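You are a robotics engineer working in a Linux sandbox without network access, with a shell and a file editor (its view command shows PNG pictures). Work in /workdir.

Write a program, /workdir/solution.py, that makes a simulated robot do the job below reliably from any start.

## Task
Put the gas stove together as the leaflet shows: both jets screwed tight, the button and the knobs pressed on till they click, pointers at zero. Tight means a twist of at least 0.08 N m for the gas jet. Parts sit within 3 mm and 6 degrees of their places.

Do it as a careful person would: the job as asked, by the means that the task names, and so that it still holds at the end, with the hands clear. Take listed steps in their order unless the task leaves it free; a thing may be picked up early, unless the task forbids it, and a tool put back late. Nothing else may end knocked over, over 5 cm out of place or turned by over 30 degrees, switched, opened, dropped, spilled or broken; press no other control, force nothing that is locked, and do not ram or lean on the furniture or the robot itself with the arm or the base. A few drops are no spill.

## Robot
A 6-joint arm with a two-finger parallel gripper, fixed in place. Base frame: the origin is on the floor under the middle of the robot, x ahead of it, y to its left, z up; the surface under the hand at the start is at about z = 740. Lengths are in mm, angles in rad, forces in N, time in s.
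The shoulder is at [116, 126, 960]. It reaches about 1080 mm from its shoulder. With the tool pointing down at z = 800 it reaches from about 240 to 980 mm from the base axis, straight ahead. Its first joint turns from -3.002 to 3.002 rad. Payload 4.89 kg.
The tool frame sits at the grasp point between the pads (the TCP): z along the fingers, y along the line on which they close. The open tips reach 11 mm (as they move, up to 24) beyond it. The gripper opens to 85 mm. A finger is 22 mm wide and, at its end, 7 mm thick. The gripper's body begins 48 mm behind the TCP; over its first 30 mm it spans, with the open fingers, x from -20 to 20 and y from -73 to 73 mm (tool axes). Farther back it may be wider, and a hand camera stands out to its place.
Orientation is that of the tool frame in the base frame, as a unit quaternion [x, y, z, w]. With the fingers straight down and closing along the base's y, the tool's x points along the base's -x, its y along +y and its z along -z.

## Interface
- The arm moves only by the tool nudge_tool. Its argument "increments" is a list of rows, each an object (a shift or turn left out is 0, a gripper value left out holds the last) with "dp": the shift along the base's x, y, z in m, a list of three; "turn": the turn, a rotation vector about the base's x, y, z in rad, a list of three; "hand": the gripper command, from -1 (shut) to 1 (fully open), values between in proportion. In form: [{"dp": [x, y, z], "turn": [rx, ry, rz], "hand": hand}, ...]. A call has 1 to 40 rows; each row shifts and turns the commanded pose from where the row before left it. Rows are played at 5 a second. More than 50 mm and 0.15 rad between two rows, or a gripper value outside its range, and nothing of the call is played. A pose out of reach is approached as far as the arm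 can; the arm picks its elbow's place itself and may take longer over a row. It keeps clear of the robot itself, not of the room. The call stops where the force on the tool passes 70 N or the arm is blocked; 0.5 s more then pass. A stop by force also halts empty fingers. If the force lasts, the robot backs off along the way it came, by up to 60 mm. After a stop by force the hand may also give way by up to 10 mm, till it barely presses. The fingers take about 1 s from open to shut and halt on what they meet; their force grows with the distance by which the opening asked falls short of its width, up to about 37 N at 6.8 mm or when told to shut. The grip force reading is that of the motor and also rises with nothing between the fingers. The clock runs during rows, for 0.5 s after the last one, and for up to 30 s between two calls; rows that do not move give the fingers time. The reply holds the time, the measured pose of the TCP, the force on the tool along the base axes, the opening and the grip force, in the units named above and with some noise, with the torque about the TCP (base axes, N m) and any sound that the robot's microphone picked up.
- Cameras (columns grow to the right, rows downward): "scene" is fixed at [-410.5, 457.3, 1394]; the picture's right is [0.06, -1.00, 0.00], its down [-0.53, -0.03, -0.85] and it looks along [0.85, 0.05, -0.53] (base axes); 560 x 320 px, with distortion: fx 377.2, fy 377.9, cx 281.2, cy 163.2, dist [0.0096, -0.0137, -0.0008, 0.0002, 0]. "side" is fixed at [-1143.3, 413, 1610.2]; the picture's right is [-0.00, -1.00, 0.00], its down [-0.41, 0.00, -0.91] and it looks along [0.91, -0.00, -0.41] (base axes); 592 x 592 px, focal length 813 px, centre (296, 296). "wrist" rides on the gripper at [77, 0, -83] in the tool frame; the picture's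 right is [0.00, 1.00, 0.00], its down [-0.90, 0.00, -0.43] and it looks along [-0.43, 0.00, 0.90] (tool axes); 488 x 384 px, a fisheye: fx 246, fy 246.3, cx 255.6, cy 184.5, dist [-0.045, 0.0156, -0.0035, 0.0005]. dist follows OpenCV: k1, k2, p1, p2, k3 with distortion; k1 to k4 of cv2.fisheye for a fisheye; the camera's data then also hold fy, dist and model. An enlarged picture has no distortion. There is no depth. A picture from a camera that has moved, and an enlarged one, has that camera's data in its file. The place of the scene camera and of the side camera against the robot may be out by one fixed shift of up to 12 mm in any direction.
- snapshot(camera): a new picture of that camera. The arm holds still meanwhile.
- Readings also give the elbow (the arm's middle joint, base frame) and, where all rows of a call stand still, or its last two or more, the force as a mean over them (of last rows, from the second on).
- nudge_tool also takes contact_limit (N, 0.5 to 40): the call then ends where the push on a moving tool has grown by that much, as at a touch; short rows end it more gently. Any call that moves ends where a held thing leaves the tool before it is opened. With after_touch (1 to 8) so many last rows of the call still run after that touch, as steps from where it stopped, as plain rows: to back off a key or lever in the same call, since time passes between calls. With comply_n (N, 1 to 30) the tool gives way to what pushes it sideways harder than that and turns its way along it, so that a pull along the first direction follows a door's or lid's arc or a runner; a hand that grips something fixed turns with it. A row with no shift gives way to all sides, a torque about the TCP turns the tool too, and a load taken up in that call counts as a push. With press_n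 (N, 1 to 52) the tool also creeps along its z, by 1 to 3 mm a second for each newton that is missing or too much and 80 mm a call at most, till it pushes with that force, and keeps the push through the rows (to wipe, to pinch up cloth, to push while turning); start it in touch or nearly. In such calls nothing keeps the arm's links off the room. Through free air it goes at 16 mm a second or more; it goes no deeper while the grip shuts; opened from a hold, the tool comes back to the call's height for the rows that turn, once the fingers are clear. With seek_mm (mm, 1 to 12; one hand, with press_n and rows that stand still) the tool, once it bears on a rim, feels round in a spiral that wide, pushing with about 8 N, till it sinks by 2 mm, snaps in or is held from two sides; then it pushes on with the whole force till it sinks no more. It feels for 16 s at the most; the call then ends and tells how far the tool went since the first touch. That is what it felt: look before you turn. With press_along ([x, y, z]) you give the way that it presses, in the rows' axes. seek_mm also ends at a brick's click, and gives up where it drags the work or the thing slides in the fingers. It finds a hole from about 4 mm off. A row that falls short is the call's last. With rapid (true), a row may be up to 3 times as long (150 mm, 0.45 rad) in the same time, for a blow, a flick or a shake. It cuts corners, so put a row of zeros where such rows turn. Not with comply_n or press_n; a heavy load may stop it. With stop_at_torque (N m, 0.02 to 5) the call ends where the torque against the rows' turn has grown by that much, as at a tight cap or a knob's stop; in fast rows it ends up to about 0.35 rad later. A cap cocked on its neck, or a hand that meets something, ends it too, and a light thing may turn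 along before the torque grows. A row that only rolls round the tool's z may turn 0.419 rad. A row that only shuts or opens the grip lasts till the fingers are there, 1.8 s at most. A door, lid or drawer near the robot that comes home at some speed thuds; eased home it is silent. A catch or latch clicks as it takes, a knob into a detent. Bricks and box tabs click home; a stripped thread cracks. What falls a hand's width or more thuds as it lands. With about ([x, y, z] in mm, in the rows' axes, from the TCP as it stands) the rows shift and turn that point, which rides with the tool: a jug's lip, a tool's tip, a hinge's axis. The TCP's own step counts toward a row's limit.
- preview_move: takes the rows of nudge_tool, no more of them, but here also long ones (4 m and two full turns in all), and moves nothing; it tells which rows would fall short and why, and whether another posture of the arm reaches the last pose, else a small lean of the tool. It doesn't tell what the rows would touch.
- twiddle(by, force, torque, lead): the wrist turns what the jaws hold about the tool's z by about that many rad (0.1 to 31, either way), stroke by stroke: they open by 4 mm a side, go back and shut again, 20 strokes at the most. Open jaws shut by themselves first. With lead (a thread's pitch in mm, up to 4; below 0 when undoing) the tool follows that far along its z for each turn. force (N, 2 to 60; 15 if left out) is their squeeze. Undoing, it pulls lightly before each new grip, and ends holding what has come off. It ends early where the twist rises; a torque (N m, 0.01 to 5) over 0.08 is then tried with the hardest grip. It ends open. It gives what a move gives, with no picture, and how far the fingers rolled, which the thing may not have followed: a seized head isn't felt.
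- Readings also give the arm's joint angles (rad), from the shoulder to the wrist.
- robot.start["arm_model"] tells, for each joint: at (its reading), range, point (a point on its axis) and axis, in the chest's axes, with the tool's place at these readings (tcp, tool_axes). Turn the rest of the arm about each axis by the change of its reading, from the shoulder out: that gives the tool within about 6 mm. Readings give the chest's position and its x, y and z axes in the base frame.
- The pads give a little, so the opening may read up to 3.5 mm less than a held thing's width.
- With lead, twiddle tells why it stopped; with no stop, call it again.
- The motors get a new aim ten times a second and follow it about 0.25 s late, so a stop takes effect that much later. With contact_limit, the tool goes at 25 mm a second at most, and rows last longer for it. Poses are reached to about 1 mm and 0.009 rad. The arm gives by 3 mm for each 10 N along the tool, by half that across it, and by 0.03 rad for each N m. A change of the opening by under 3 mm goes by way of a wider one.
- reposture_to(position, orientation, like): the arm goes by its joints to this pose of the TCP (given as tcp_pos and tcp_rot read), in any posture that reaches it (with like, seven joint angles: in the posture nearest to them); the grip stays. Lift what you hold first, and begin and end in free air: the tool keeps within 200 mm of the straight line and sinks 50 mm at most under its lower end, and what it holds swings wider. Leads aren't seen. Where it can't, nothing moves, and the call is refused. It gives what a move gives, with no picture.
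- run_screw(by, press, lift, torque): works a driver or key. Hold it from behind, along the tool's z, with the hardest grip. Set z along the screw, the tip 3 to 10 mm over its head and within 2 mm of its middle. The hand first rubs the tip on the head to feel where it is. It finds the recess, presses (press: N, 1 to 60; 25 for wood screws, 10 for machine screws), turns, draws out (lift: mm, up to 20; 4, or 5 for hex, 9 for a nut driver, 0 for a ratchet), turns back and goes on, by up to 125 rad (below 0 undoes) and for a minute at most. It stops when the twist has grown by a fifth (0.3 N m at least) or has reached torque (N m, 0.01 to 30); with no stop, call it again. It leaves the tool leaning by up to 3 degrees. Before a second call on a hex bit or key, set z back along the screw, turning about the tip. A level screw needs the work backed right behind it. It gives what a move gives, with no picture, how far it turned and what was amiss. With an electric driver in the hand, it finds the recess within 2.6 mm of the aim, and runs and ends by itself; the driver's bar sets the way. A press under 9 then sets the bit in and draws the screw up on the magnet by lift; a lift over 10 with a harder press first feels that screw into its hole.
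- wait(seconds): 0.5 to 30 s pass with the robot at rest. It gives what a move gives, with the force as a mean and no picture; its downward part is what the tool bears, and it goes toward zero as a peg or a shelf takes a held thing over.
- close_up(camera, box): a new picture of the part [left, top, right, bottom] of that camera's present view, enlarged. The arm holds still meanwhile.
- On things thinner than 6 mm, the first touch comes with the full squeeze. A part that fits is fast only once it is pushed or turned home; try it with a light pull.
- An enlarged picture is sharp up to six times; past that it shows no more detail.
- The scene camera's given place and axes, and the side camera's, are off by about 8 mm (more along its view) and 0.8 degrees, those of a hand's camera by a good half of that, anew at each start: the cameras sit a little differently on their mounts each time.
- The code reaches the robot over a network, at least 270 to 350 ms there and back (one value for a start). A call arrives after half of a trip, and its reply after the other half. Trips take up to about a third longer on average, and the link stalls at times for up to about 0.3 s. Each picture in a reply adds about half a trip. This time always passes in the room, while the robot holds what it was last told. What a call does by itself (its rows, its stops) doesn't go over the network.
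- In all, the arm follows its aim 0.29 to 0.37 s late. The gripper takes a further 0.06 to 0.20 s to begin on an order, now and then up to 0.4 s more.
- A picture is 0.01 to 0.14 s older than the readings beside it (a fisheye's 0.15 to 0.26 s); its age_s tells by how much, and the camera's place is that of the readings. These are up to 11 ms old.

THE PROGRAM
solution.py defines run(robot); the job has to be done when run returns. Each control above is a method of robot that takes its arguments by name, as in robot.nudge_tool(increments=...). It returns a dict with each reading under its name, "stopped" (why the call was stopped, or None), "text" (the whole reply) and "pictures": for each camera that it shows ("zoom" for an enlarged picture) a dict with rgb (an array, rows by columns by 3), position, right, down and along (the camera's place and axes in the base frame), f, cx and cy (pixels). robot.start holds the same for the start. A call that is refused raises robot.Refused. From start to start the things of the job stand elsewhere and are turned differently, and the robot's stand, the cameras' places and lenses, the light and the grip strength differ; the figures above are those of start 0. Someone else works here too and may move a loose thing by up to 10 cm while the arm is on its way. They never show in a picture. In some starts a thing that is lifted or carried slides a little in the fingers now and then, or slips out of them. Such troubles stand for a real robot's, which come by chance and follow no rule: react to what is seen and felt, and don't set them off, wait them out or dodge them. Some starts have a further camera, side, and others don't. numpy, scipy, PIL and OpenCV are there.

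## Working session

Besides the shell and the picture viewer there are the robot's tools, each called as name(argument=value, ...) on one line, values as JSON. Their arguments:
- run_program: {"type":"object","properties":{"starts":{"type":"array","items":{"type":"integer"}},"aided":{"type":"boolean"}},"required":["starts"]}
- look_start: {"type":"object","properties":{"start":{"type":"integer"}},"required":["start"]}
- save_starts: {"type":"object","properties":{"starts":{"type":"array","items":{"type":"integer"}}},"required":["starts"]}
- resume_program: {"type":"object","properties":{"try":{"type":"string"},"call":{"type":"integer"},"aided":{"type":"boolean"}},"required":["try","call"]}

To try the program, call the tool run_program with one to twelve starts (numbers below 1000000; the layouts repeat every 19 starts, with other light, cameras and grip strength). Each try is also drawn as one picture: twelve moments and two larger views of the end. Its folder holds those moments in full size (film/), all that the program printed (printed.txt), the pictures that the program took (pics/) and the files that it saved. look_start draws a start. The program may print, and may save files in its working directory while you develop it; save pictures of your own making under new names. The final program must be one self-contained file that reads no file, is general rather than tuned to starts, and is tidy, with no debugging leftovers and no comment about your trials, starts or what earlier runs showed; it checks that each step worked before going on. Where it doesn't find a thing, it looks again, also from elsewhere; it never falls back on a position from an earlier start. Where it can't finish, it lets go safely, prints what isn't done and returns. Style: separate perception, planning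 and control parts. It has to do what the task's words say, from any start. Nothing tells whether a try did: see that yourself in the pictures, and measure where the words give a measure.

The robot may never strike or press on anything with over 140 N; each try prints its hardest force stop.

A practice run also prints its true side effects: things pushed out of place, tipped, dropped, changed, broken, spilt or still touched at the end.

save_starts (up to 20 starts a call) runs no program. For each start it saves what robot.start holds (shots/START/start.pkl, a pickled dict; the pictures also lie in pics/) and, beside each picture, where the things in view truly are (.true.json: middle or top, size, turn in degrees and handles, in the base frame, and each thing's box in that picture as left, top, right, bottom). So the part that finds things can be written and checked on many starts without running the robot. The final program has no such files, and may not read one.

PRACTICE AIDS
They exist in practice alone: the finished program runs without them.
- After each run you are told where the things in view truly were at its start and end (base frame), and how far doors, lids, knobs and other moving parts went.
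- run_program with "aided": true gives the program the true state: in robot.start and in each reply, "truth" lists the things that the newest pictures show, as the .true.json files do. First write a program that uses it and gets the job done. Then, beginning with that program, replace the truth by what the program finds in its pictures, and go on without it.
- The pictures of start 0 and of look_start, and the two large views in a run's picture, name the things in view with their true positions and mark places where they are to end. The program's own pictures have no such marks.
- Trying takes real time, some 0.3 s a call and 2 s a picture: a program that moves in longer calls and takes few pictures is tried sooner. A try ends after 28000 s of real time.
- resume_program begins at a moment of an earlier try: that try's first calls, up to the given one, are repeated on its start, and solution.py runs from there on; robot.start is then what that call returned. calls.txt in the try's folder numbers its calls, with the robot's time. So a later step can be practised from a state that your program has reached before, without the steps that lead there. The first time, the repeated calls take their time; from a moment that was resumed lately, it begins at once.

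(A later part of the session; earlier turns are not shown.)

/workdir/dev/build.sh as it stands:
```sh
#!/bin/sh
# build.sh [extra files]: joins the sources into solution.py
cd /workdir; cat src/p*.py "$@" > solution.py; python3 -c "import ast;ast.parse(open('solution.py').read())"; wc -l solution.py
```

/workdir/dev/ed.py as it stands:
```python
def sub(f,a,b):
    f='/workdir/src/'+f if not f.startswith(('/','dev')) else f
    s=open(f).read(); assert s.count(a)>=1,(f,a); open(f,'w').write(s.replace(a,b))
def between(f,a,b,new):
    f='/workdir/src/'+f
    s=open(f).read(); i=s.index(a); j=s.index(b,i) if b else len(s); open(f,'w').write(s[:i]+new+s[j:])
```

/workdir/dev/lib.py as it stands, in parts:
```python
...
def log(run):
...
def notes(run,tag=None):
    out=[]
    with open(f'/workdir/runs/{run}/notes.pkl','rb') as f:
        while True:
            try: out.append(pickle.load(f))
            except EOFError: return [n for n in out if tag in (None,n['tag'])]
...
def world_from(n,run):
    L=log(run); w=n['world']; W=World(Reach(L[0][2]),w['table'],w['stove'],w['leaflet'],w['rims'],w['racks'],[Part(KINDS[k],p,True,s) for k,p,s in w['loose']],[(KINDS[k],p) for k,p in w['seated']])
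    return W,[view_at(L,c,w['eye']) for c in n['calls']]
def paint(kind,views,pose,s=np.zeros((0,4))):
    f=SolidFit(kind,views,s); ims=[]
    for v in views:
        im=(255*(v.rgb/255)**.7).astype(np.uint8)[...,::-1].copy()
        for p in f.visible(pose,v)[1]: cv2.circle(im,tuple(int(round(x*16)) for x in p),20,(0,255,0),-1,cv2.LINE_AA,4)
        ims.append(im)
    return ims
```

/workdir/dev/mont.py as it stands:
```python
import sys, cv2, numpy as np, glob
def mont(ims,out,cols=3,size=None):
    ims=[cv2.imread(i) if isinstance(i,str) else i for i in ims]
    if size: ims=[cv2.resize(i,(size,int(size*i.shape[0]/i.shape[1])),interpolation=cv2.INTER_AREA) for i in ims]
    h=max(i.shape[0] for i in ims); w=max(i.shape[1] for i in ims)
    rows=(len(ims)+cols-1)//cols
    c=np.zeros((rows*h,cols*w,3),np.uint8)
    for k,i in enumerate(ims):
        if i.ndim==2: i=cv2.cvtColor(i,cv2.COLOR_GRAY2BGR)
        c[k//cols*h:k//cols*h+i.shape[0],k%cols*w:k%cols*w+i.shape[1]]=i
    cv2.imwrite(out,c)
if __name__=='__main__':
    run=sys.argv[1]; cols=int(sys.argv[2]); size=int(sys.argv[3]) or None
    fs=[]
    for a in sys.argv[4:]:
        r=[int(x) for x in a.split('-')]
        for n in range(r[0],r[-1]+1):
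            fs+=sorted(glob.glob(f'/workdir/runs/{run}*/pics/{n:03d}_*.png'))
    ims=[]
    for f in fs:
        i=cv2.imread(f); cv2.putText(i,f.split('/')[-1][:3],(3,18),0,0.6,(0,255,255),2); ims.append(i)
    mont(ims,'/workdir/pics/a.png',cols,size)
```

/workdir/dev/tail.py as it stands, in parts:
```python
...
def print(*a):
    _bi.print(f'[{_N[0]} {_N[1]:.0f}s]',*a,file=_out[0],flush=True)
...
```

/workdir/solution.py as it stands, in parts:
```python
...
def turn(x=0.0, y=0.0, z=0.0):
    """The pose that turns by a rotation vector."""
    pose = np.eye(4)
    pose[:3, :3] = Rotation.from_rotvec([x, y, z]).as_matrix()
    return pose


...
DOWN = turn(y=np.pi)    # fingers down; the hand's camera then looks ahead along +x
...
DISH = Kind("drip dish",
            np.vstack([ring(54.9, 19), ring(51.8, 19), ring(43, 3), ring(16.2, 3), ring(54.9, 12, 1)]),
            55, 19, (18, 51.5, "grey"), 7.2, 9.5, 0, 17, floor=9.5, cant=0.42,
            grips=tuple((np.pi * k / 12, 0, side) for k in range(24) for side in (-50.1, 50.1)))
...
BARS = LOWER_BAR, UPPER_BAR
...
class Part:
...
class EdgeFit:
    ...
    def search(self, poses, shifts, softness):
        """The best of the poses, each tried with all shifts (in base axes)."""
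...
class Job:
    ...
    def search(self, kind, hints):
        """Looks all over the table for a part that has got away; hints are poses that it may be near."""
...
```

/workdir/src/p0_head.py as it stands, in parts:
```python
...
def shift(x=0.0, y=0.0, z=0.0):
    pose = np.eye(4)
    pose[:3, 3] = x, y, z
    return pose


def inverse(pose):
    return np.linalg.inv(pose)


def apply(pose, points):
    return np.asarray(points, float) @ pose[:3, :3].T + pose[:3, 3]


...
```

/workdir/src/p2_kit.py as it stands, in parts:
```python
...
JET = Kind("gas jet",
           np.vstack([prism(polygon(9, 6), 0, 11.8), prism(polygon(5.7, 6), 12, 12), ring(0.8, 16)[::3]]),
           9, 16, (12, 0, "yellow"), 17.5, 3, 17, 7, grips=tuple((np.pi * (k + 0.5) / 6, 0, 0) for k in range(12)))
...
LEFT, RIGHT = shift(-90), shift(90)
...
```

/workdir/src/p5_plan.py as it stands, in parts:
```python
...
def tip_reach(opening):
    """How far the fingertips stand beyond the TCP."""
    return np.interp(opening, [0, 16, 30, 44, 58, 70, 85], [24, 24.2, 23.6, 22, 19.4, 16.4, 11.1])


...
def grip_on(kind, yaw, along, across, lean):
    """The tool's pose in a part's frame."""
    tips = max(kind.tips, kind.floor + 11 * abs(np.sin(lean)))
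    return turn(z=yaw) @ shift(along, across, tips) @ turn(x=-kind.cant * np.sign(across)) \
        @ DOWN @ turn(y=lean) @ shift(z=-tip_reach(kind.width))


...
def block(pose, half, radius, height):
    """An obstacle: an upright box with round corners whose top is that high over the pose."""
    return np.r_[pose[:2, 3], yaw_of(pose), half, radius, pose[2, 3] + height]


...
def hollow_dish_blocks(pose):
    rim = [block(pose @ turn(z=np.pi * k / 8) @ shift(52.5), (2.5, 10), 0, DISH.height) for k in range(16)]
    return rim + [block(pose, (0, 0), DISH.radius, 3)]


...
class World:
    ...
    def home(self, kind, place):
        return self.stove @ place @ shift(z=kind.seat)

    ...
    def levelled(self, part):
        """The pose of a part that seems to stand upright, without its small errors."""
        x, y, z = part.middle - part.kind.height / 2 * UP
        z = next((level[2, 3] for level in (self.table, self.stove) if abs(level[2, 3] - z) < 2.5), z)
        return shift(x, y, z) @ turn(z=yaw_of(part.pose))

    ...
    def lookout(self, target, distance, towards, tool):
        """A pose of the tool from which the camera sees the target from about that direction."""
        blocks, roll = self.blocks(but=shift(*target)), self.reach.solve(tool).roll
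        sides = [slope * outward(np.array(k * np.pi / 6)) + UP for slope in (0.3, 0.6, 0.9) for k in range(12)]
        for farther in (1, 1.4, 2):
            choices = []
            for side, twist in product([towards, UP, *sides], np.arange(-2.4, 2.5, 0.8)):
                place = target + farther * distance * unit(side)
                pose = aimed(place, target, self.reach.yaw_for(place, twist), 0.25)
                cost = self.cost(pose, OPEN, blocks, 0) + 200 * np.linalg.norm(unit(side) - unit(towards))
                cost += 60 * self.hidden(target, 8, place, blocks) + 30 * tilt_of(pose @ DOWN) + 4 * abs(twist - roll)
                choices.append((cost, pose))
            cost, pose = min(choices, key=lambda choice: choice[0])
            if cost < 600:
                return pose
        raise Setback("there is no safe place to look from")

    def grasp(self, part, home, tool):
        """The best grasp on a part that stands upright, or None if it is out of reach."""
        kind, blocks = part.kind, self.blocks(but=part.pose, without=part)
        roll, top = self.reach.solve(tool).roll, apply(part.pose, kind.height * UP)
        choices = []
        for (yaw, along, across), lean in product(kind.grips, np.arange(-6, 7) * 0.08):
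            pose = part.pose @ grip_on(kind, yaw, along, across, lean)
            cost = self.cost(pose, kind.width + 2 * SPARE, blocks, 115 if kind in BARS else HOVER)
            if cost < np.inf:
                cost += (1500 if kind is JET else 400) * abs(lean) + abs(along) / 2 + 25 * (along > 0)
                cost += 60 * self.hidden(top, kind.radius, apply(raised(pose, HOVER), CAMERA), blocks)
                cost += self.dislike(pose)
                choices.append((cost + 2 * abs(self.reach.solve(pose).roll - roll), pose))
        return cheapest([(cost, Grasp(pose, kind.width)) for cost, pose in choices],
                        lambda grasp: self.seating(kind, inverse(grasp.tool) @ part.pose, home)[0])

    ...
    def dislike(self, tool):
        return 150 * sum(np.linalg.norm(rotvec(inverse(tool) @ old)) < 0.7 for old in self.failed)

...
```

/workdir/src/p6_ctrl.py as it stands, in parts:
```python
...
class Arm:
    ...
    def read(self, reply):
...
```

run_program(starts=[32,1,4,9])

```text
start 32: the program ran to its end; ended at 934 s after 307 calls; force stops 0; side effects: none; picture: runs/035_start32/film.png
truly, at the start (base frame, mm): gas stove body middle [525.0, 370.0, 775.0], turned 51.0 degrees; drip dish middle [461.0, 679.0, 749.0], turned -45.0 degrees; mixer tube middle [332.0, 476.0, 760.0], turned -147.0 degrees; large flame crown middle [420.0, 518.0, 752.0], turned 127.0 degrees; large burner cap middle [108.0, 503.0, 747.0], turned 87.0 degrees; lower pan bar middle [379.0, 767.0, 793.0], turned 44.0 degrees; upper pan bar middle [351.0, 796.0, 793.0], turned 44.0 degrees; drip dish middle [839.0, 324.0, 749.0], turned -48.0 degrees; mixer tube middle [523.0, 0.0, 760.0], turned -94.0 degrees; small flame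 crown middle [695.0, 279.0, 752.0], turned 99.0 degrees; small burner cap middle [799.0, -31.0, 747.0], turned 115.0 degrees; lower pan bar middle [926.0, 253.0, 793.0], turned 27.0 degrees; upper pan bar middle [944.0, 217.0, 793.0], turned 27.0 degrees; gas jet middle [274.0, 569.0, 748.0], turned -180.0 degrees; stove knob middle [228.0, 489.0, 753.0], turned -35.0 degrees; gas jet middle [617.0, 230.0, 748.0], turned -30.0 degrees
truly, at the end (base frame, mm): gas stove body middle [525.0, 370.0, 775.0], turned 51.0 degrees; drip dish middle [457.0, 309.0, 795.0], turned -55.0 degrees; mixer tube middle [458.0, 308.0, 811.0], turned -172.0 degrees; large flame crown middle [458.0, 309.0, 835.0], turned 124.0 degrees; large burner cap middle [108.0, 503.0, 747.0], turned 87.0 degrees; lower pan bar middle [379.0, 767.0, 793.0], turned 44.0 degrees; upper pan bar middle [351.0, 796.0, 793.0], turned 44.0 degrees; drip dish middle [570.0, 448.0, 795.0], turned -27.0 degrees; mixer tube middle [571.0, 447.0, 811.0], turned -39.0 degrees; small flame crown middle [331.0, 445.0, 752.0], turned 50.0 degrees; small burner cap middle [799.0, -31.0, 747.0], turned 115.0 degrees; lower pan bar middle [926.0, 253.0, 793.0], turned 27.0 degrees; upper pan bar middle [944.0, 217.0, 793.0], turned 27.0 degrees; gas jet middle [571.0, 448.0, 811.0], turned -54.0 degrees; stove knob middle [228.0, 489.0, 753.0], turned -35.0 degrees; stove knob middle [644.0, 139.0, 753.0], turned 18.0 degrees

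start 1: the program ran to its end; ended at 937 s after 325 calls; force stops 0; side effects: none; picture: runs/035_start1/film.png
truly, at the start (base frame, mm): gas stove body middle [587.0, -83.0, 775.0], turned -88.0 degrees; drip dish middle [702.0, 188.0, 749.0], turned -91.0 degrees; mixer tube middle [342.0, 151.0, 760.0], turned 127.0 degrees; large flame crown middle [405.0, -63.0, 752.0], turned 141.0 degrees; large burner cap middle [493.0, 284.0, 747.0], turned 96.0 degrees; lower pan bar middle [754.0, 295.0, 793.0], turned 13.0 degrees; upper pan bar middle [745.0, 334.0, 793.0], turned 13.0 degrees; drip dish middle [688.0, -360.0, 749.0], turned -96.0 degrees; mixer tube middle [575.0, -588.0, 760.0], turned -102.0 degrees; small flame crown middle [528.0, -456.0, 752.0], turned -75.0 degrees; small burner cap middle [346.0, -286.0, 747.0], turned 84.0 degrees; lower pan bar middle [680.0, -452.0, 793.0], turned 2.0 degrees; upper pan bar middle [682.0, -492.0, 793.0], turned 2.0 degrees; gas jet middle [338.0, 12.0, 748.0], turned -87.0 degrees; stove knob middle [492.0, 193.0, 753.0], turned -102.0 degrees; gas jet middle [407.0, -293.0, 748.0], turned 176.0 degrees
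truly, at the end (base frame, mm): gas stove body middle [587.0, -83.0, 775.0], turned -88.0 degrees; drip dish middle [598.0, 8.0, 795.0], turned -45.0 degrees; mixer tube middle [597.0, 7.0, 811.0], turned -177.0 degrees; large flame crown middle [346.0, -434.0, 752.0], turned 14.0 degrees; large burner cap middle [493.0, 284.0, 747.0], turned 96.0 degrees; lower pan bar middle [754.0, 295.0, 793.0], turned 13.0 degrees; upper pan bar middle [745.0, 334.0, 793.0], turned 13.0 degrees; drip dish middle [603.0, -172.0, 795.0], turned -80.0 degrees; mixer tube middle [602.0, -172.0, 811.0], turned -20.0 degrees; small flame crown middle [528.0, -456.0, 752.0], turned -75.0 degrees; small burner cap middle [346.0, -286.0, 747.0], turned 84.0 degrees; lower pan bar middle [680.0, -452.0, 793.0], turned 2.0 degrees; upper pan bar middle [682.0, -492.0, 793.0], turned 2.0 degrees; gas jet middle [598.0, 8.0, 811.0], turned 61.0 degrees; stove knob middle [492.0, 193.0, 753.0], turned -102.0 degrees; gas jet middle [603.0, -172.0, 811.0], turned 2.0 degrees

start 4: the program ran to its end; ended at 1001 s after 336 calls; force stops 0; side effects: none; picture: runs/035_start4/film.png
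truly, at the start (base frame, mm): gas stove body middle [788.0, 171.0, 775.0], turned -90.0 degrees; drip dish middle [858.0, 423.0, 749.0], turned -91.0 degrees; mixer tube middle [728.0, 445.0, 760.0], turned 44.0 degrees; large flame crown middle [597.0, 228.0, 752.0], turned 75.0 degrees; large burner cap middle [449.0, 468.0, 747.0], turned 93.0 degrees; lower pan bar middle [788.0, 568.0, 793.0], turned 1.0 degrees; upper pan bar middle [787.0, 608.0, 793.0], turned 1.0 degrees; drip dish middle [792.0, -120.0, 749.0], turned -73.0 degrees; mixer tube middle [592.0, 28.0, 760.0], turned 156.0 degrees; small flame crown middle [525.0, 76.0, 752.0], turned -126.0 degrees; small burner cap middle [591.0, -276.0, 747.0], turned -113.0 degrees; lower pan bar middle [858.0, -229.0, 793.0], turned 6.0 degrees; upper pan bar middle [862.0, -269.0, 793.0], turned 6.0 degrees; gas jet middle [645.0, 361.0, 748.0], turned 8.0 degrees; stove knob middle [605.0, 415.0, 753.0], turned -105.0 degrees; gas jet middle [618.0, 75.0, 748.0], turned -127.0 degrees
truly, at the end (base frame, mm): gas stove body middle [788.0, 171.0, 775.0], turned -90.0 degrees; drip dish middle [802.0, 258.0, 799.0], turned -15.0 degrees; mixer tube middle [802.0, 263.0, 813.0], turned -32.0 degrees; large flame crown middle [803.0, 234.0, 817.0], turned 56.0 degrees; large burner cap middle [449.0, 468.0, 747.0], turned 93.0 degrees; lower pan bar middle [788.0, 568.0, 793.0], turned 1.0 degrees; upper pan bar middle [787.0, 608.0, 793.0], turned 1.0 degrees; drip dish middle [802.0, 81.0, 795.0], turned -42.0 degrees; mixer tube middle [592.0, 28.0, 760.0], turned 156.0 degrees; small flame crown middle [525.0, 76.0, 752.0], turned -126.0 degrees; small burner cap middle [591.0, -276.0, 747.0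], turned -113.0 degrees; lower pan bar middle [858.0, -229.0, 793.0], turned 6.0 degrees; upper pan bar middle [862.0, -269.0, 793.0], turned 6.0 degrees; gas jet middle [803.0, 261.0, 811.0], turned 165.0 degrees; stove knob middle [605.0, 415.0, 753.0], turned -105.0 degrees; gas jet middle [835.0, 88.0, 797.0], turned -24.0 degrees

start 9: the program ran to its end; ended at 944 s after 294 calls; force stops 0; side effects: none; picture: runs/035_start9/film.png
truly, at the start (base frame, mm): gas stove body middle [586.0, -79.0, 775.0], turned -92.0 degrees; drip dish middle [710.0, 185.0, 749.0], turned -90.0 degrees; mixer tube middle [376.0, -90.0, 760.0], turned -124.0 degrees; large flame crown middle [524.0, 202.0, 752.0], turned 153.0 degrees; large burner cap middle [429.0, 247.0, 747.0], turned -36.0 degrees; lower pan bar middle [745.0, 307.0, 793.0], turned 4.0 degrees; upper pan bar middle [742.0, 347.0, 793.0], turned 4.0 degrees; drip dish middle [687.0, -342.0, 749.0], turned -171.0 degrees; mixer tube middle [717.0, -561.0, 760.0], turned -72.0 degrees; small flame crown middle [515.0, -573.0, 752.0], turned 178.0 degrees; small burner cap middle [260.0, -323.0, 747.0], turned -55.0 degrees; lower pan bar middle [684.0, -438.0, 793.0], turned -3.0 degrees; upper pan bar middle [682.0, -478.0, 793.0], turned -3.0 degrees; gas jet middle [372.0, 93.0, 748.0], turned -37.0 degrees; stove knob middle [611.0, 175.0, 753.0], turned -35.0 degrees; gas jet middle [452.0, -310.0, 748.0], turned 164.0 degrees
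truly, at the end (base frame, mm): gas stove body middle [586.0, -79.0, 775.0], turned -92.0 degrees; drip dish middle [603.0, 11.0, 795.0], turned -123.0 degrees; mixer tube middle [602.0, 10.0, 811.0], turned -95.0 degrees; large flame crown middle [348.0, -430.0, 752.0], turned 32.0 degrees; large burner cap middle [429.0, 247.0, 747.0], turned -36.0 degrees; lower pan bar middle [745.0, 307.0, 793.0], turned 4.0 degrees; upper pan bar middle [742.0, 347.0, 793.0], turned 4.0 degrees; drip dish middle [596.0, -169.0, 795.0], turned -172.0 degrees; mixer tube middle [596.0, -169.0, 811.0], turned -177.0 degrees; small flame crown middle [515.0, -573.0, 752.0], turned 178.0 degrees; small burner cap middle [260.0, -323.0, 747.0], turned -55.0 degrees; lower pan bar middle [684.0, -438.0, 793.0], turned -3.0 degrees; upper pan bar middle [682.0, -478.0, 793.0], turned -3.0 degrees; gas jet middle [603.0, 10.0, 811.0], turned 123.0 degrees; stove knob middle [611.0, 175.0, 753.0], turned -35.0 degrees; gas jet middle [596.0, -169.0, 811.0], turned -13.0 degrees
```

```bash
cd /workdir; for s in 32 1; do echo "#### $s"; sed -n '/DROP/,$p' runs/035_start$s/out.txt | grep -v "nudge_tool\|twiddle\|fit_seated\|fit_held\|insert\| seat \|fit_standing\|overview\|take_stock" | cut -c1-170; done
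```

```text
#### 32
[161 504s] DROP large flame crown [-23.   3.   0.]
[162 506s] the part has been dropped 6
[181 536s]   odd_spots  -> [[0.00 449,437] [0.00 775,-196] [0.00 1106,135] [0.00 811,-164] [0.00 644,366] [0.00 617,406] [0.00 528,231] [0.00 666,410]] 
[187 560s]   fallen large flame crown near [438, 311, 822] -> [431, 314, 818] t54 q0.73 no truth 6s
[193 584s]   fallen large flame crown near [431, 314, 825] -> [431, 314, 818] t54 q0.82 no truth 6s
[193 584s] == put_on large flame crown (-90.0 0.0 0.0 y0.0 t0.0)
[200 609s]   fallen large flame crown near [431, 314, 825] -> [431, 314, 818] t54 q0.82 no truth 6s
[209 642s]   take  -> None w 57.1 tool (406.5 325.9 870.1 y-9.8 t18.3)
[209 642s] == set_down 
[220 678s]   fallen large flame crown near [330, 445, 758] -> [330, 445, 752] t0 q0.84 no truth 6s
[232 712s]   take  -> None w 56.3 tool (328.8 444.5 811.8 y101.4 t0.0)
[242 731s]   is_home  -> True 
[242 731s] == put_on small flame crown (90.0 0.0 0.0 y0.0 t0.0)
[249 748s]   take  -> None w 43.6 tool (695.7 278.8 804.1 y15.2 t0.3)
[250 752s] DROP small flame crown [-11.  12.   0.]
[251 754s] the part has been dropped 7
[270 785s]   odd_spots  -> [[0.01 445,439] [0.01 770,-199] [0.00 801,-170] [0.00 1103,133] [0.00 641,369] [0.00 510,215] [0.00 561,281] [0.00 663,415]] 
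[276 810s]   fallen small flame crown near [562, 457, 818] -> [552, 469, 810] t36 q0.81 no truth 6s
[282 833s]   fallen small flame crown near [553, 469, 820] -> [552, 469, 810] t37 q0.83 no truth 6s
[282 833s] == put_on small flame crown (90.0 0.0 0.0 y0.0 t0.0)
[288 857s]   fallen small flame crown near [553, 469, 820] -> [552, 469, 810] t36 q0.84 no truth 7s
[296 889s]   take  -> None w 43.3 tool (541.2 487.7 865.5 y121.4 t0.3)
[296 889s] == set_down 
[306 922s]   fallen small flame crown near [331, 445, 755] -> [331, 444, 752] t0 q0.79 no truth 5s
[307 934s] WATCHDOG
#### 1
[134 437s] DROP mixer tube [  5. -35.   0.]
[135 439s] the part has been dropped 4
[157 474s]   odd_spots  -> [[0.45 705,372] [0.29 218,374] [0.24 564,-302] [0.20 875,374] [0.23 624,-51] [0.09 652,-30] [0.07 623,-231] [0.05 654,-218]] 
[166 505s]   fallen mixer tube near [605, -23, 811] -> [604, -21, 810] t4 q0.73 no truth 5s
[173 530s]   fallen mixer tube near [604, -20, 813] -> [604, -21, 810] t4 q0.77 no truth 8s
[173 530s] == put_on mixer tube (-90.0 0.0 0.0 y0.0 t0.0)
[181 559s]   fallen mixer tube near [604, -20, 813] -> [604, -21, 810] t4 q0.74 no truth 6s
[197 603s]   take  -> None w 30.1 tool (603.6 -23.4 874.6 y-77.7 t0.2)
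[207 624s]   is_home  -> True 
[207 624s] == put_on mixer tube (90.0 0.0 0.0 y0.0 t0.0)
[214 642s] the fingers did not shut on the mixer tube
[215 645s] == put_on mixer tube (90.0 0.0 0.0 y0.0 t0.0)
[219 654s] the mixer tube is not where it was seen
[244 709s]   fallen mixer tube near [519, -642, 755] -> [519, -640, 760] t1 q0.75 no truth 6s
[254 736s]   take  -> None w 29.5 tool (522.1 -635.6 823.4 y-114.3 t13.8)
[263 758s]   is_home  -> True 
[263 758s] == put_on large flame crown (-90.0 0.0 0.0 y0.0 t0.0)
[270 774s]   take  -> None w 57.5 tool (404.7 -63.3 801.6 y-30.1 t0.1)
[271 778s] DROP large flame crown [19. 21.  0.]
[272 780s] the part has been dropped 6
[293 814s]   odd_spots  -> [[0.01 704,-86] [0.00 317,-683] [0.00 494,-684] [0.00 861,-268] [0.02 631,57] [0.00 597,90] [0.00 668,26] [0.00 665,-76]] 
[300 839s]   fallen large flame crown near [615, 26, 821] -> [619, 30, 822] t40 q0.85 no truth 7s
[306 864s]   fallen large flame crown near [618, 29, 824] -> [619, 30, 823] t38 q0.79 no truth 7s
[306 864s] == put_on large flame crown (-90.0 0.0 0.0 y0.0 t0.0)
[314 892s]   fallen large flame crown near [618, 30, 824] -> [619, 30, 823] t38 q0.80 no truth 5s
[322 921s]   take  -> None w 56.0 tool (626.9 40.0 878.8 y48.4 t34.9)
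[322 921s] == set_down 
[325 937s] WATCHDOG
```

```bash
cd /workdir; for s in 4 9; do echo "#### $s"; sed -n '/DROP/,$p' runs/035_start$s/out.txt | grep -v "nudge_tool\|twiddle\|fit_seated\|fit_held\|insert\| seat \|fit_standing\|overview\|take_stock\|odd_spots" | cut -c1-150; done
```

```text
#### 4
[117 334s] DROP gas jet [32.  8.  0.]
[118 336s] the part has been dropped 3
[147 404s]   fallen gas jet near [834, 88, 801] -> [834, 88, 797] t2 q0.63 no truth 19s
[156 447s]   fallen gas jet near [835, 89, 801] -> [834, 89, 797] t0 q0.68 no truth 10s
[156 447s] == put_on gas jet (90.0 0.0 0.0 y0.0 t0.0)
[165 482s]   fallen gas jet near [835, 89, 801] -> [834, 89, 797] t1 q0.68 no truth 10s
[176 522s] the fingers met something on their way to the gas jet
[177 525s] == put_on gas jet (90.0 0.0 0.0 y0.0 t0.0)
[186 550s]   fallen gas jet near [835, 88, 801] -> [835, 88, 797] t1 q0.66 no truth 9s
[195 581s] the fingers met something on their way to the gas jet
[196 584s] == put_on gas jet (90.0 0.0 0.0 y0.0 t0.0)
[203 602s]   fallen gas jet near [836, 88, 802] -> [835, 88, 797] t3 q0.64 no truth 9s
[212 637s] the fingers met something on their way to the gas jet
[213 640s] == put_on gas jet (90.0 0.0 0.0 y0.0 t0.0)
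[222 665s]   fallen gas jet near [836, 88, 802] -> [835, 88, 797] t2 q0.64 no truth 11s
[232 700s] the fingers met something on their way to the gas jet
[233 702s] == put_on gas jet (90.0 0.0 0.0 y0.0 t0.0)
[240 721s]   fallen gas jet near [836, 88, 802] -> [835, 88, 797] t2 q0.65 no truth 9s
[248 755s] the fingers met something on their way to the gas jet
[249 757s] == put_on gas jet (90.0 0.0 0.0 y0.0 t0.0)
[257 781s]   fallen gas jet near [836, 88, 802] -> [835, 88, 797] t2 q0.65 no truth 10s
[266 815s] the fingers met something on their way to the gas jet
[266 815s] FAILED STEP 3
[267 817s] == put_on mixer tube (-90.0 0.0 0.0 y0.0 t0.0)
[274 836s]   take  -> None w 29.5 tool (726.8 445.8 812.9 y90.2 t0.2)
[285 860s]   is_home  -> True 
[285 860s] FAILED STEP 5
[286 863s] == put_on large flame crown (-90.0 0.0 0.0 y0.0 t0.0)
[293 880s]   take  -> None w 58.2 tool (597.2 228.3 802.1 y15.3 t0.3)
[294 884s] DROP large flame crown [ -1. -18.   0.]
[295 886s] the part has been dropped 6
[323 949s]   fallen large flame crown near [802, 246, 822] -> [803, 234, 817] t56 q0.71 no truth 7s
[330 976s]   fallen large flame crown near [803, 234, 825] -> [803, 234, 817] t57 q0.77 no truth 5s
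[330 976s] == put_on large flame crown (-90.0 0.0 0.0 y0.0 t0.0)
[336 1001s]   fallen large flame crown near [803, 234, 825] -> [803, 234, 817] t57 q0.76 no truth 6s
[336 1001s] WATCHDOG
#### 9
[142 483s] DROP mixer tube [-20.  20.   0.]
[143 485s] the part has been dropped 5
[168 545s]   fallen mixer tube near [578, -151, 811] -> [572, -140, 813] t48 q0.69 no truth 6s
[177 577s]   fallen mixer tube near [573, -140, 811] -> [572, -139, 813] t48 q0.71 no truth 6s
[177 577s] == put_on mixer tube (90.0 0.0 0.0 y0.0 t0.0)
[186 608s]   fallen mixer tube near [573, -140, 811] -> [572, -139, 813] t48 q0.71 no truth 5s
[197 644s]   take  -> None w 30.1 tool (571.9 -140.8 871.8 y130.1 t9.0)
[197 644s] == set_down 
[207 684s]   fallen mixer tube near [348, -430, 754] -> [348, -431, 760] t0 q0.76 no truth 5s
[217 712s]   take  -> None w 28.5 tool (348.2 -430.7 822.7 y-108.3 t0.3)
[228 740s]   is_home  -> True 
[228 740s] == put_on large flame crown (-90.0 0.0 0.0 y0.0 t0.0)
[235 759s]   take  -> None w 57.8 tool (523.8 201.9 801.5 y-0.2 t0.2)
[236 763s] DROP large flame crown [14.  4.  0.]
[237 765s] the part has been dropped 6
[264 826s]   fallen large flame crown near [615, 14, 822] -> [625, 24, 817] t57 q0.81 no truth 5s
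[272 855s]   fallen large flame crown near [626, 24, 825] -> [625, 24, 818] t57 q0.83 no truth 6s
[272 855s] == put_on large flame crown (-90.0 0.0 0.0 y0.0 t0.0)
[278 881s]   fallen large flame crown near [626, 24, 825] -> [625, 24, 818] t57 q0.82 no truth 8s
[286 915s]   take  -> None w 57.6 tool (650.1 38.2 868.1 y34.3 t25.9)
[286 915s] == set_down 
[294 943s] WATCHDOG
```

```bash
cd /workdir; cat > /tmp/a.py <<'E'
exec(open('dev/lib.py').read())
run='035_start4'; L=log(run)
ns=notes(run,'fallen'); n=ns[2]
W,views=world_from(n,run); B=inverse(W.stove@RIGHT)
print((B@n['pose']).round(2))
for c in range(166,267):
    name,k,r=L[c]
    if r.get('stopped'):
        p=shift(*r['tcp_pos']); p[:3,:3]=Rotation.from_quat(r['tcp_rot']).as_matrix(); q=B@p
        w=r['width']
        cs=apply(q,[(x,s*(w/2+o),tip_reach(w)) for s in(-1,1) for x in(-11,11) for o in (0,7)])
        print(c,k.get('contact_limit'),len(k['increments']),r['stopped'][:20],r['wrist_force'],w,'z',q[:3,2].round(2),'y',q[:3,1].round(2),'tip',apply(q,(0,0,tip_reach(w))).round(1),'r',np.hypot(*cs[:,:2].T).round(),'z',cs[:,2].round())
mont(paint(JET,views,n['pose']),'pics/a.png',3,420)
E
python /tmp/a.py; grep -n "fit_standing gas" runs/035_start4/out.txt | cut -c1-170
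```

```text
[[ 0.8  -0.6  -0.01 -8.1 ]
 [ 0.6   0.8  -0.   32.71]
 [ 0.01 -0.    1.    3.36]
 [ 0.    0.    0.    1.  ]]
176 5 6 stopped in row 6: th [-0.9, 0.4, 0.8] 29.3 z [-0.  0. -1.] y [0.93 0.37 0.  ] tip [-8.1 31.2 14.2] r [24. 27. 44. 46. 28. 33. 47. 50.] z [14. 14. 14. 14. 14. 14. 14. 14.]
195 5 6 stopped in row 5: th [0.2, 0.3, 0.5] 29.6 z [-0.  0. -1.] y [-0.99  0.14  0.  ] tip [-7.7 34.  18.7] r [44. 45. 22. 24. 51. 55. 35. 40.] z [19. 19. 19. 19. 19. 19. 19. 19.]
212 5 6 stopped in row 6: th [-1.7, 1.0, -0.1] 28.8 z [ 0. -0. -1.] y [0.93 0.37 0.  ] tip [-7.1 32.  15. ] r [23. 27. 44. 46. 29. 34. 48. 51.] z [15. 15. 15. 15. 15. 15. 15. 15.]
232 5 6 stopped in row 5: th [-0.2, -0.1, 0.8] 29.4 z [ 0.  0. -1.] y [-0.99  0.16  0.  ] tip [-6.7 34.4 18.6] r [44. 45. 22. 24. 51. 55. 35. 40.] z [19. 19. 19. 19. 19. 19. 19. 19.]
248 5 6 stopped in row 5: th [-0.9, -0.3, 0.1] 30.1 z [ 0. -0. -1.] y [ 0.93  0.37 -0.  ] tip [-6.8 33.9 18.8] r [25. 28. 46. 48. 31. 37. 50. 53.] z [19. 19. 19. 19. 19. 19. 19. 19.]
266 5 6 stopped in row 6: th [0.1, -0.4, 1.1] 29.6 z [-0.  0. -1.] y [-0.99  0.15  0.  ] tip [-7.7 35.4 18.7] r [45. 46. 23. 25. 53. 57. 36. 41.] z [19. 19. 19. 19. 19. 19. 19. 19.]
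23:[85 195s]   fit_standing gas jet [] (644.6 360.2 740.1 y0.0 t0.0) 10 -> [(645.4 360.9 740.1 y39.2 t0.0) 0.88] 
35:[111 317s]   fit_standing gas jet [] (616.6 74.5 740.1 y0.0 t0.0) 10 -> [(618.1 74.9 740.1 y23.1 t0.0) 0.87] 
47:[169 507s]   fit_standing gas jet [] (833.9 88.6 789.5 y-53.4 t0.0) 10 -> [(834.0 88.2 789.5 y-53.5 t0.0) 0.82] 
53:[189 568s]   fit_standing gas jet [] (835.0 88.2 789.4 y8.5 t0.0) 10 -> [(835.0 87.9 789.4 y66.2 t0.0) 0.77] 
59:[206 624s]   fit_standing gas jet [] (835.1 88.0 789.3 y-51.5 t0.0) 10 -> [(834.8 87.9 789.3 y-53.2 t0.0) 0.82] 
65:[225 686s]   fit_standing gas jet [] (835.0 87.7 789.3 y-51.9 t0.0) 10 -> [(835.2 87.6 789.3 y-54.3 t0.0) 0.77] 
71:[243 744s]   fit_standing gas jet [] (835.0 87.7 789.3 y-53.2 t0.0) 10 -> [(834.8 87.5 789.3 y-53.7 t0.0) 0.82] 
77:[260 802s]   fit_standing gas jet [] (835.0 87.5 789.4 y-53.5 t0.0) 10 -> [(835.2 87.6 789.4 y-54.1 t0.0) 0.76] 
```

View /workdir/pics/a.png

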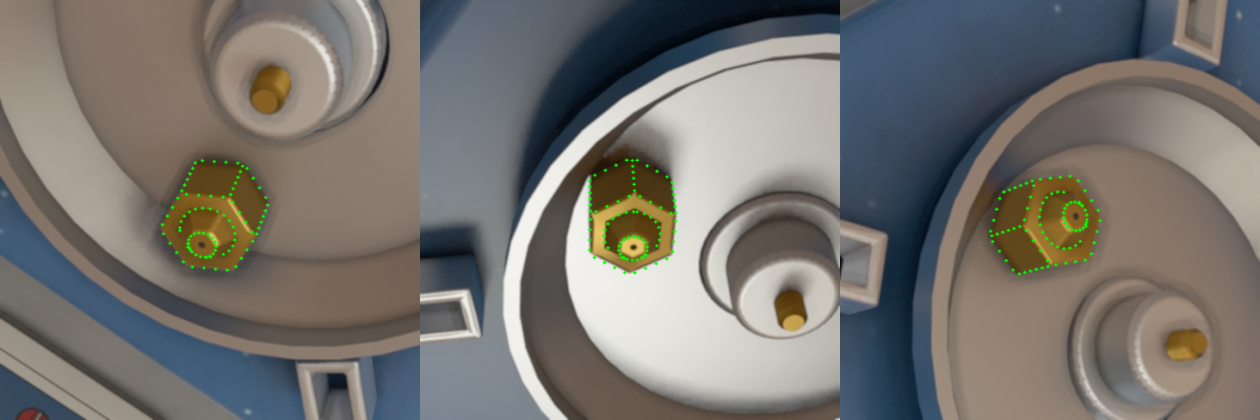

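```bash
cd /workdir; cat > /tmp/e.py <<'E'
exec(open('dev/ed.py').read())
f='p5_plan.py'
sub(f,'''    return rim + [block(pose, (0, 0), DISH.radius, 3)]''','''    slope = [block(pose @ turn(z=np.pi * k / 6) @ shift(47), (2, 12.5), 0, 8) for k in range(12)]
    return rim + slope + [block(pose, (0, 0), DISH.radius, 3)]''')
sub(f,'''        choices = []
        for (yaw, along, across), lean in product(kind.grips, np.arange(-6, 7) * 0.08):
            pose = part.pose @ grip_on(kind, yaw, along, across, lean)
''','''        asides = (0, -6, 6) if part.stray and kind not in (DISH, *BARS) else (0,)      # for a tight place
        choices = []
        for (yaw, along, across), lean, aside in product(kind.grips, np.arange(-6, 7) * 0.08, asides):
            pose = part.pose @ grip_on(kind, yaw, along + aside, across, lean)
''')
sub(f,'''                cost += self.dislike(pose)
''','''                cost += self.dislike(pose) + 8 * abs(aside)
''')
E
python /tmp/e.py
cat > /tmp/a.py <<'E'
exec(open('dev/lib.py').read())
run='035_start4'; L=log(run)
for n in notes(run,'fallen')[2:5]:
    W,views=world_from(n,run); B=inverse(W.stove@RIGHT)
    part=Part(JET,n['pose'],True,True); part.pose=W.levelled(part); W.loose.append(part)
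    for i in range(2):
        t=time.time(); g=W.grasp(part,W.home(JET,RIGHT),shift(600,0,1000)@DOWN); q=B@g.tool; w=29.5; W.failed.append(g.tool)
        cs=apply(q,[(x,s*(w/2+o),tip_reach(w)) for s in(-1,1) for x in(-11,11) for o in (0,7)])
        print('%.1fs'%(time.time()-t),'r',np.hypot(*cs[:,:2].T).round(),'z',cs[:,2].round(),(inverse(g.tool)@part.pose)[:3,3].round(1))
E
python /tmp/a.py; dev/build.sh; python -m pyflakes solution.py 2>&1 | head; python - <<'E'
import re,ast
s=open('/workdir/solution.py').read(); t=ast.parse(s)
names=[n.name for n in ast.walk(t) if isinstance(n,(ast.FunctionDef,ast.ClassDef))]
names+=[x.id for n in t.body if isinstance(n,ast.Assign) for tg in n.targets for x in ast.walk(tg) if isinstance(x,ast.Name)]
names+=[a.asname or a.name for n in t.body if isinstance(n,(ast.Import,ast.ImportFrom)) for a in n.names]
names+=list({n.attr for n in ast.walk(t) if isinstance(n,ast.Attribute) and isinstance(n.ctx,ast.Store)})
print('unused',[n for n in names if len(re.findall(r'\b'+n+r'\b',s))<2])
for f in ast.walk(t):
    if isinstance(f,ast.FunctionDef):
        st={x.id for x in ast.walk(f) if isinstance(x,ast.Name) and isinstance(x.ctx,ast.Store)}|{a.arg for a in f.args.args}
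        ld={x.id for x in ast.walk(f) if isinstance(x,ast.Name) and isinstance(x.ctx,ast.Load)}
        if st-ld-{'_','self'}: print(f.name,st-ld-{'_','self'})
print(max(map(len,s.splitlines())), sum(len(l)>120 for l in s.splitlines()))
print([l for l in s.splitlines() if re.search(r'truth|open\(|pickle|start \d|trial|debug|print\(',l)])
E
```

```text
0.3s r [43. 47. 25. 31. 40. 42. 19. 24.] z [7. 7. 7. 7. 7. 7. 7. 7.] [-6.  -0.  27.1]
0.3s r [19. 24. 40. 42. 25. 31. 43. 47.] z [7. 7. 7. 7. 7. 7. 7. 7.] [ 6.   0.  27.1]
0.3s r [45. 48. 27. 33. 40. 42. 19. 23.] z [7. 7. 7. 7. 7. 7. 7. 7.] [-6.   0.  27.1]
0.4s r [19. 23. 40. 42. 27. 33. 45. 48.] z [7. 7. 7. 7. 7. 7. 7. 7.] [ 6.   0.  27.1]
0.3s r [45. 48. 28. 33. 40. 42. 19. 23.] z [7. 7. 7. 7. 7. 7. 7. 7.] [-6.   0.  27.1]
0.3s r [19. 23. 40. 42. 28. 33. 45. 48.] z [7. 7. 7. 7. 7. 7. 7. 7.] [ 6.  -0.  27.1]
2280 solution.py
python3.13: No module named pyflakes
unused []
bar_kind {'z'}
127 12
['                    print(f"the {kind.name} is not where it was seen")', '                print(setback)', '        print("not done: " + ", ".join(missing) if missing else "the stove is put together")']
```

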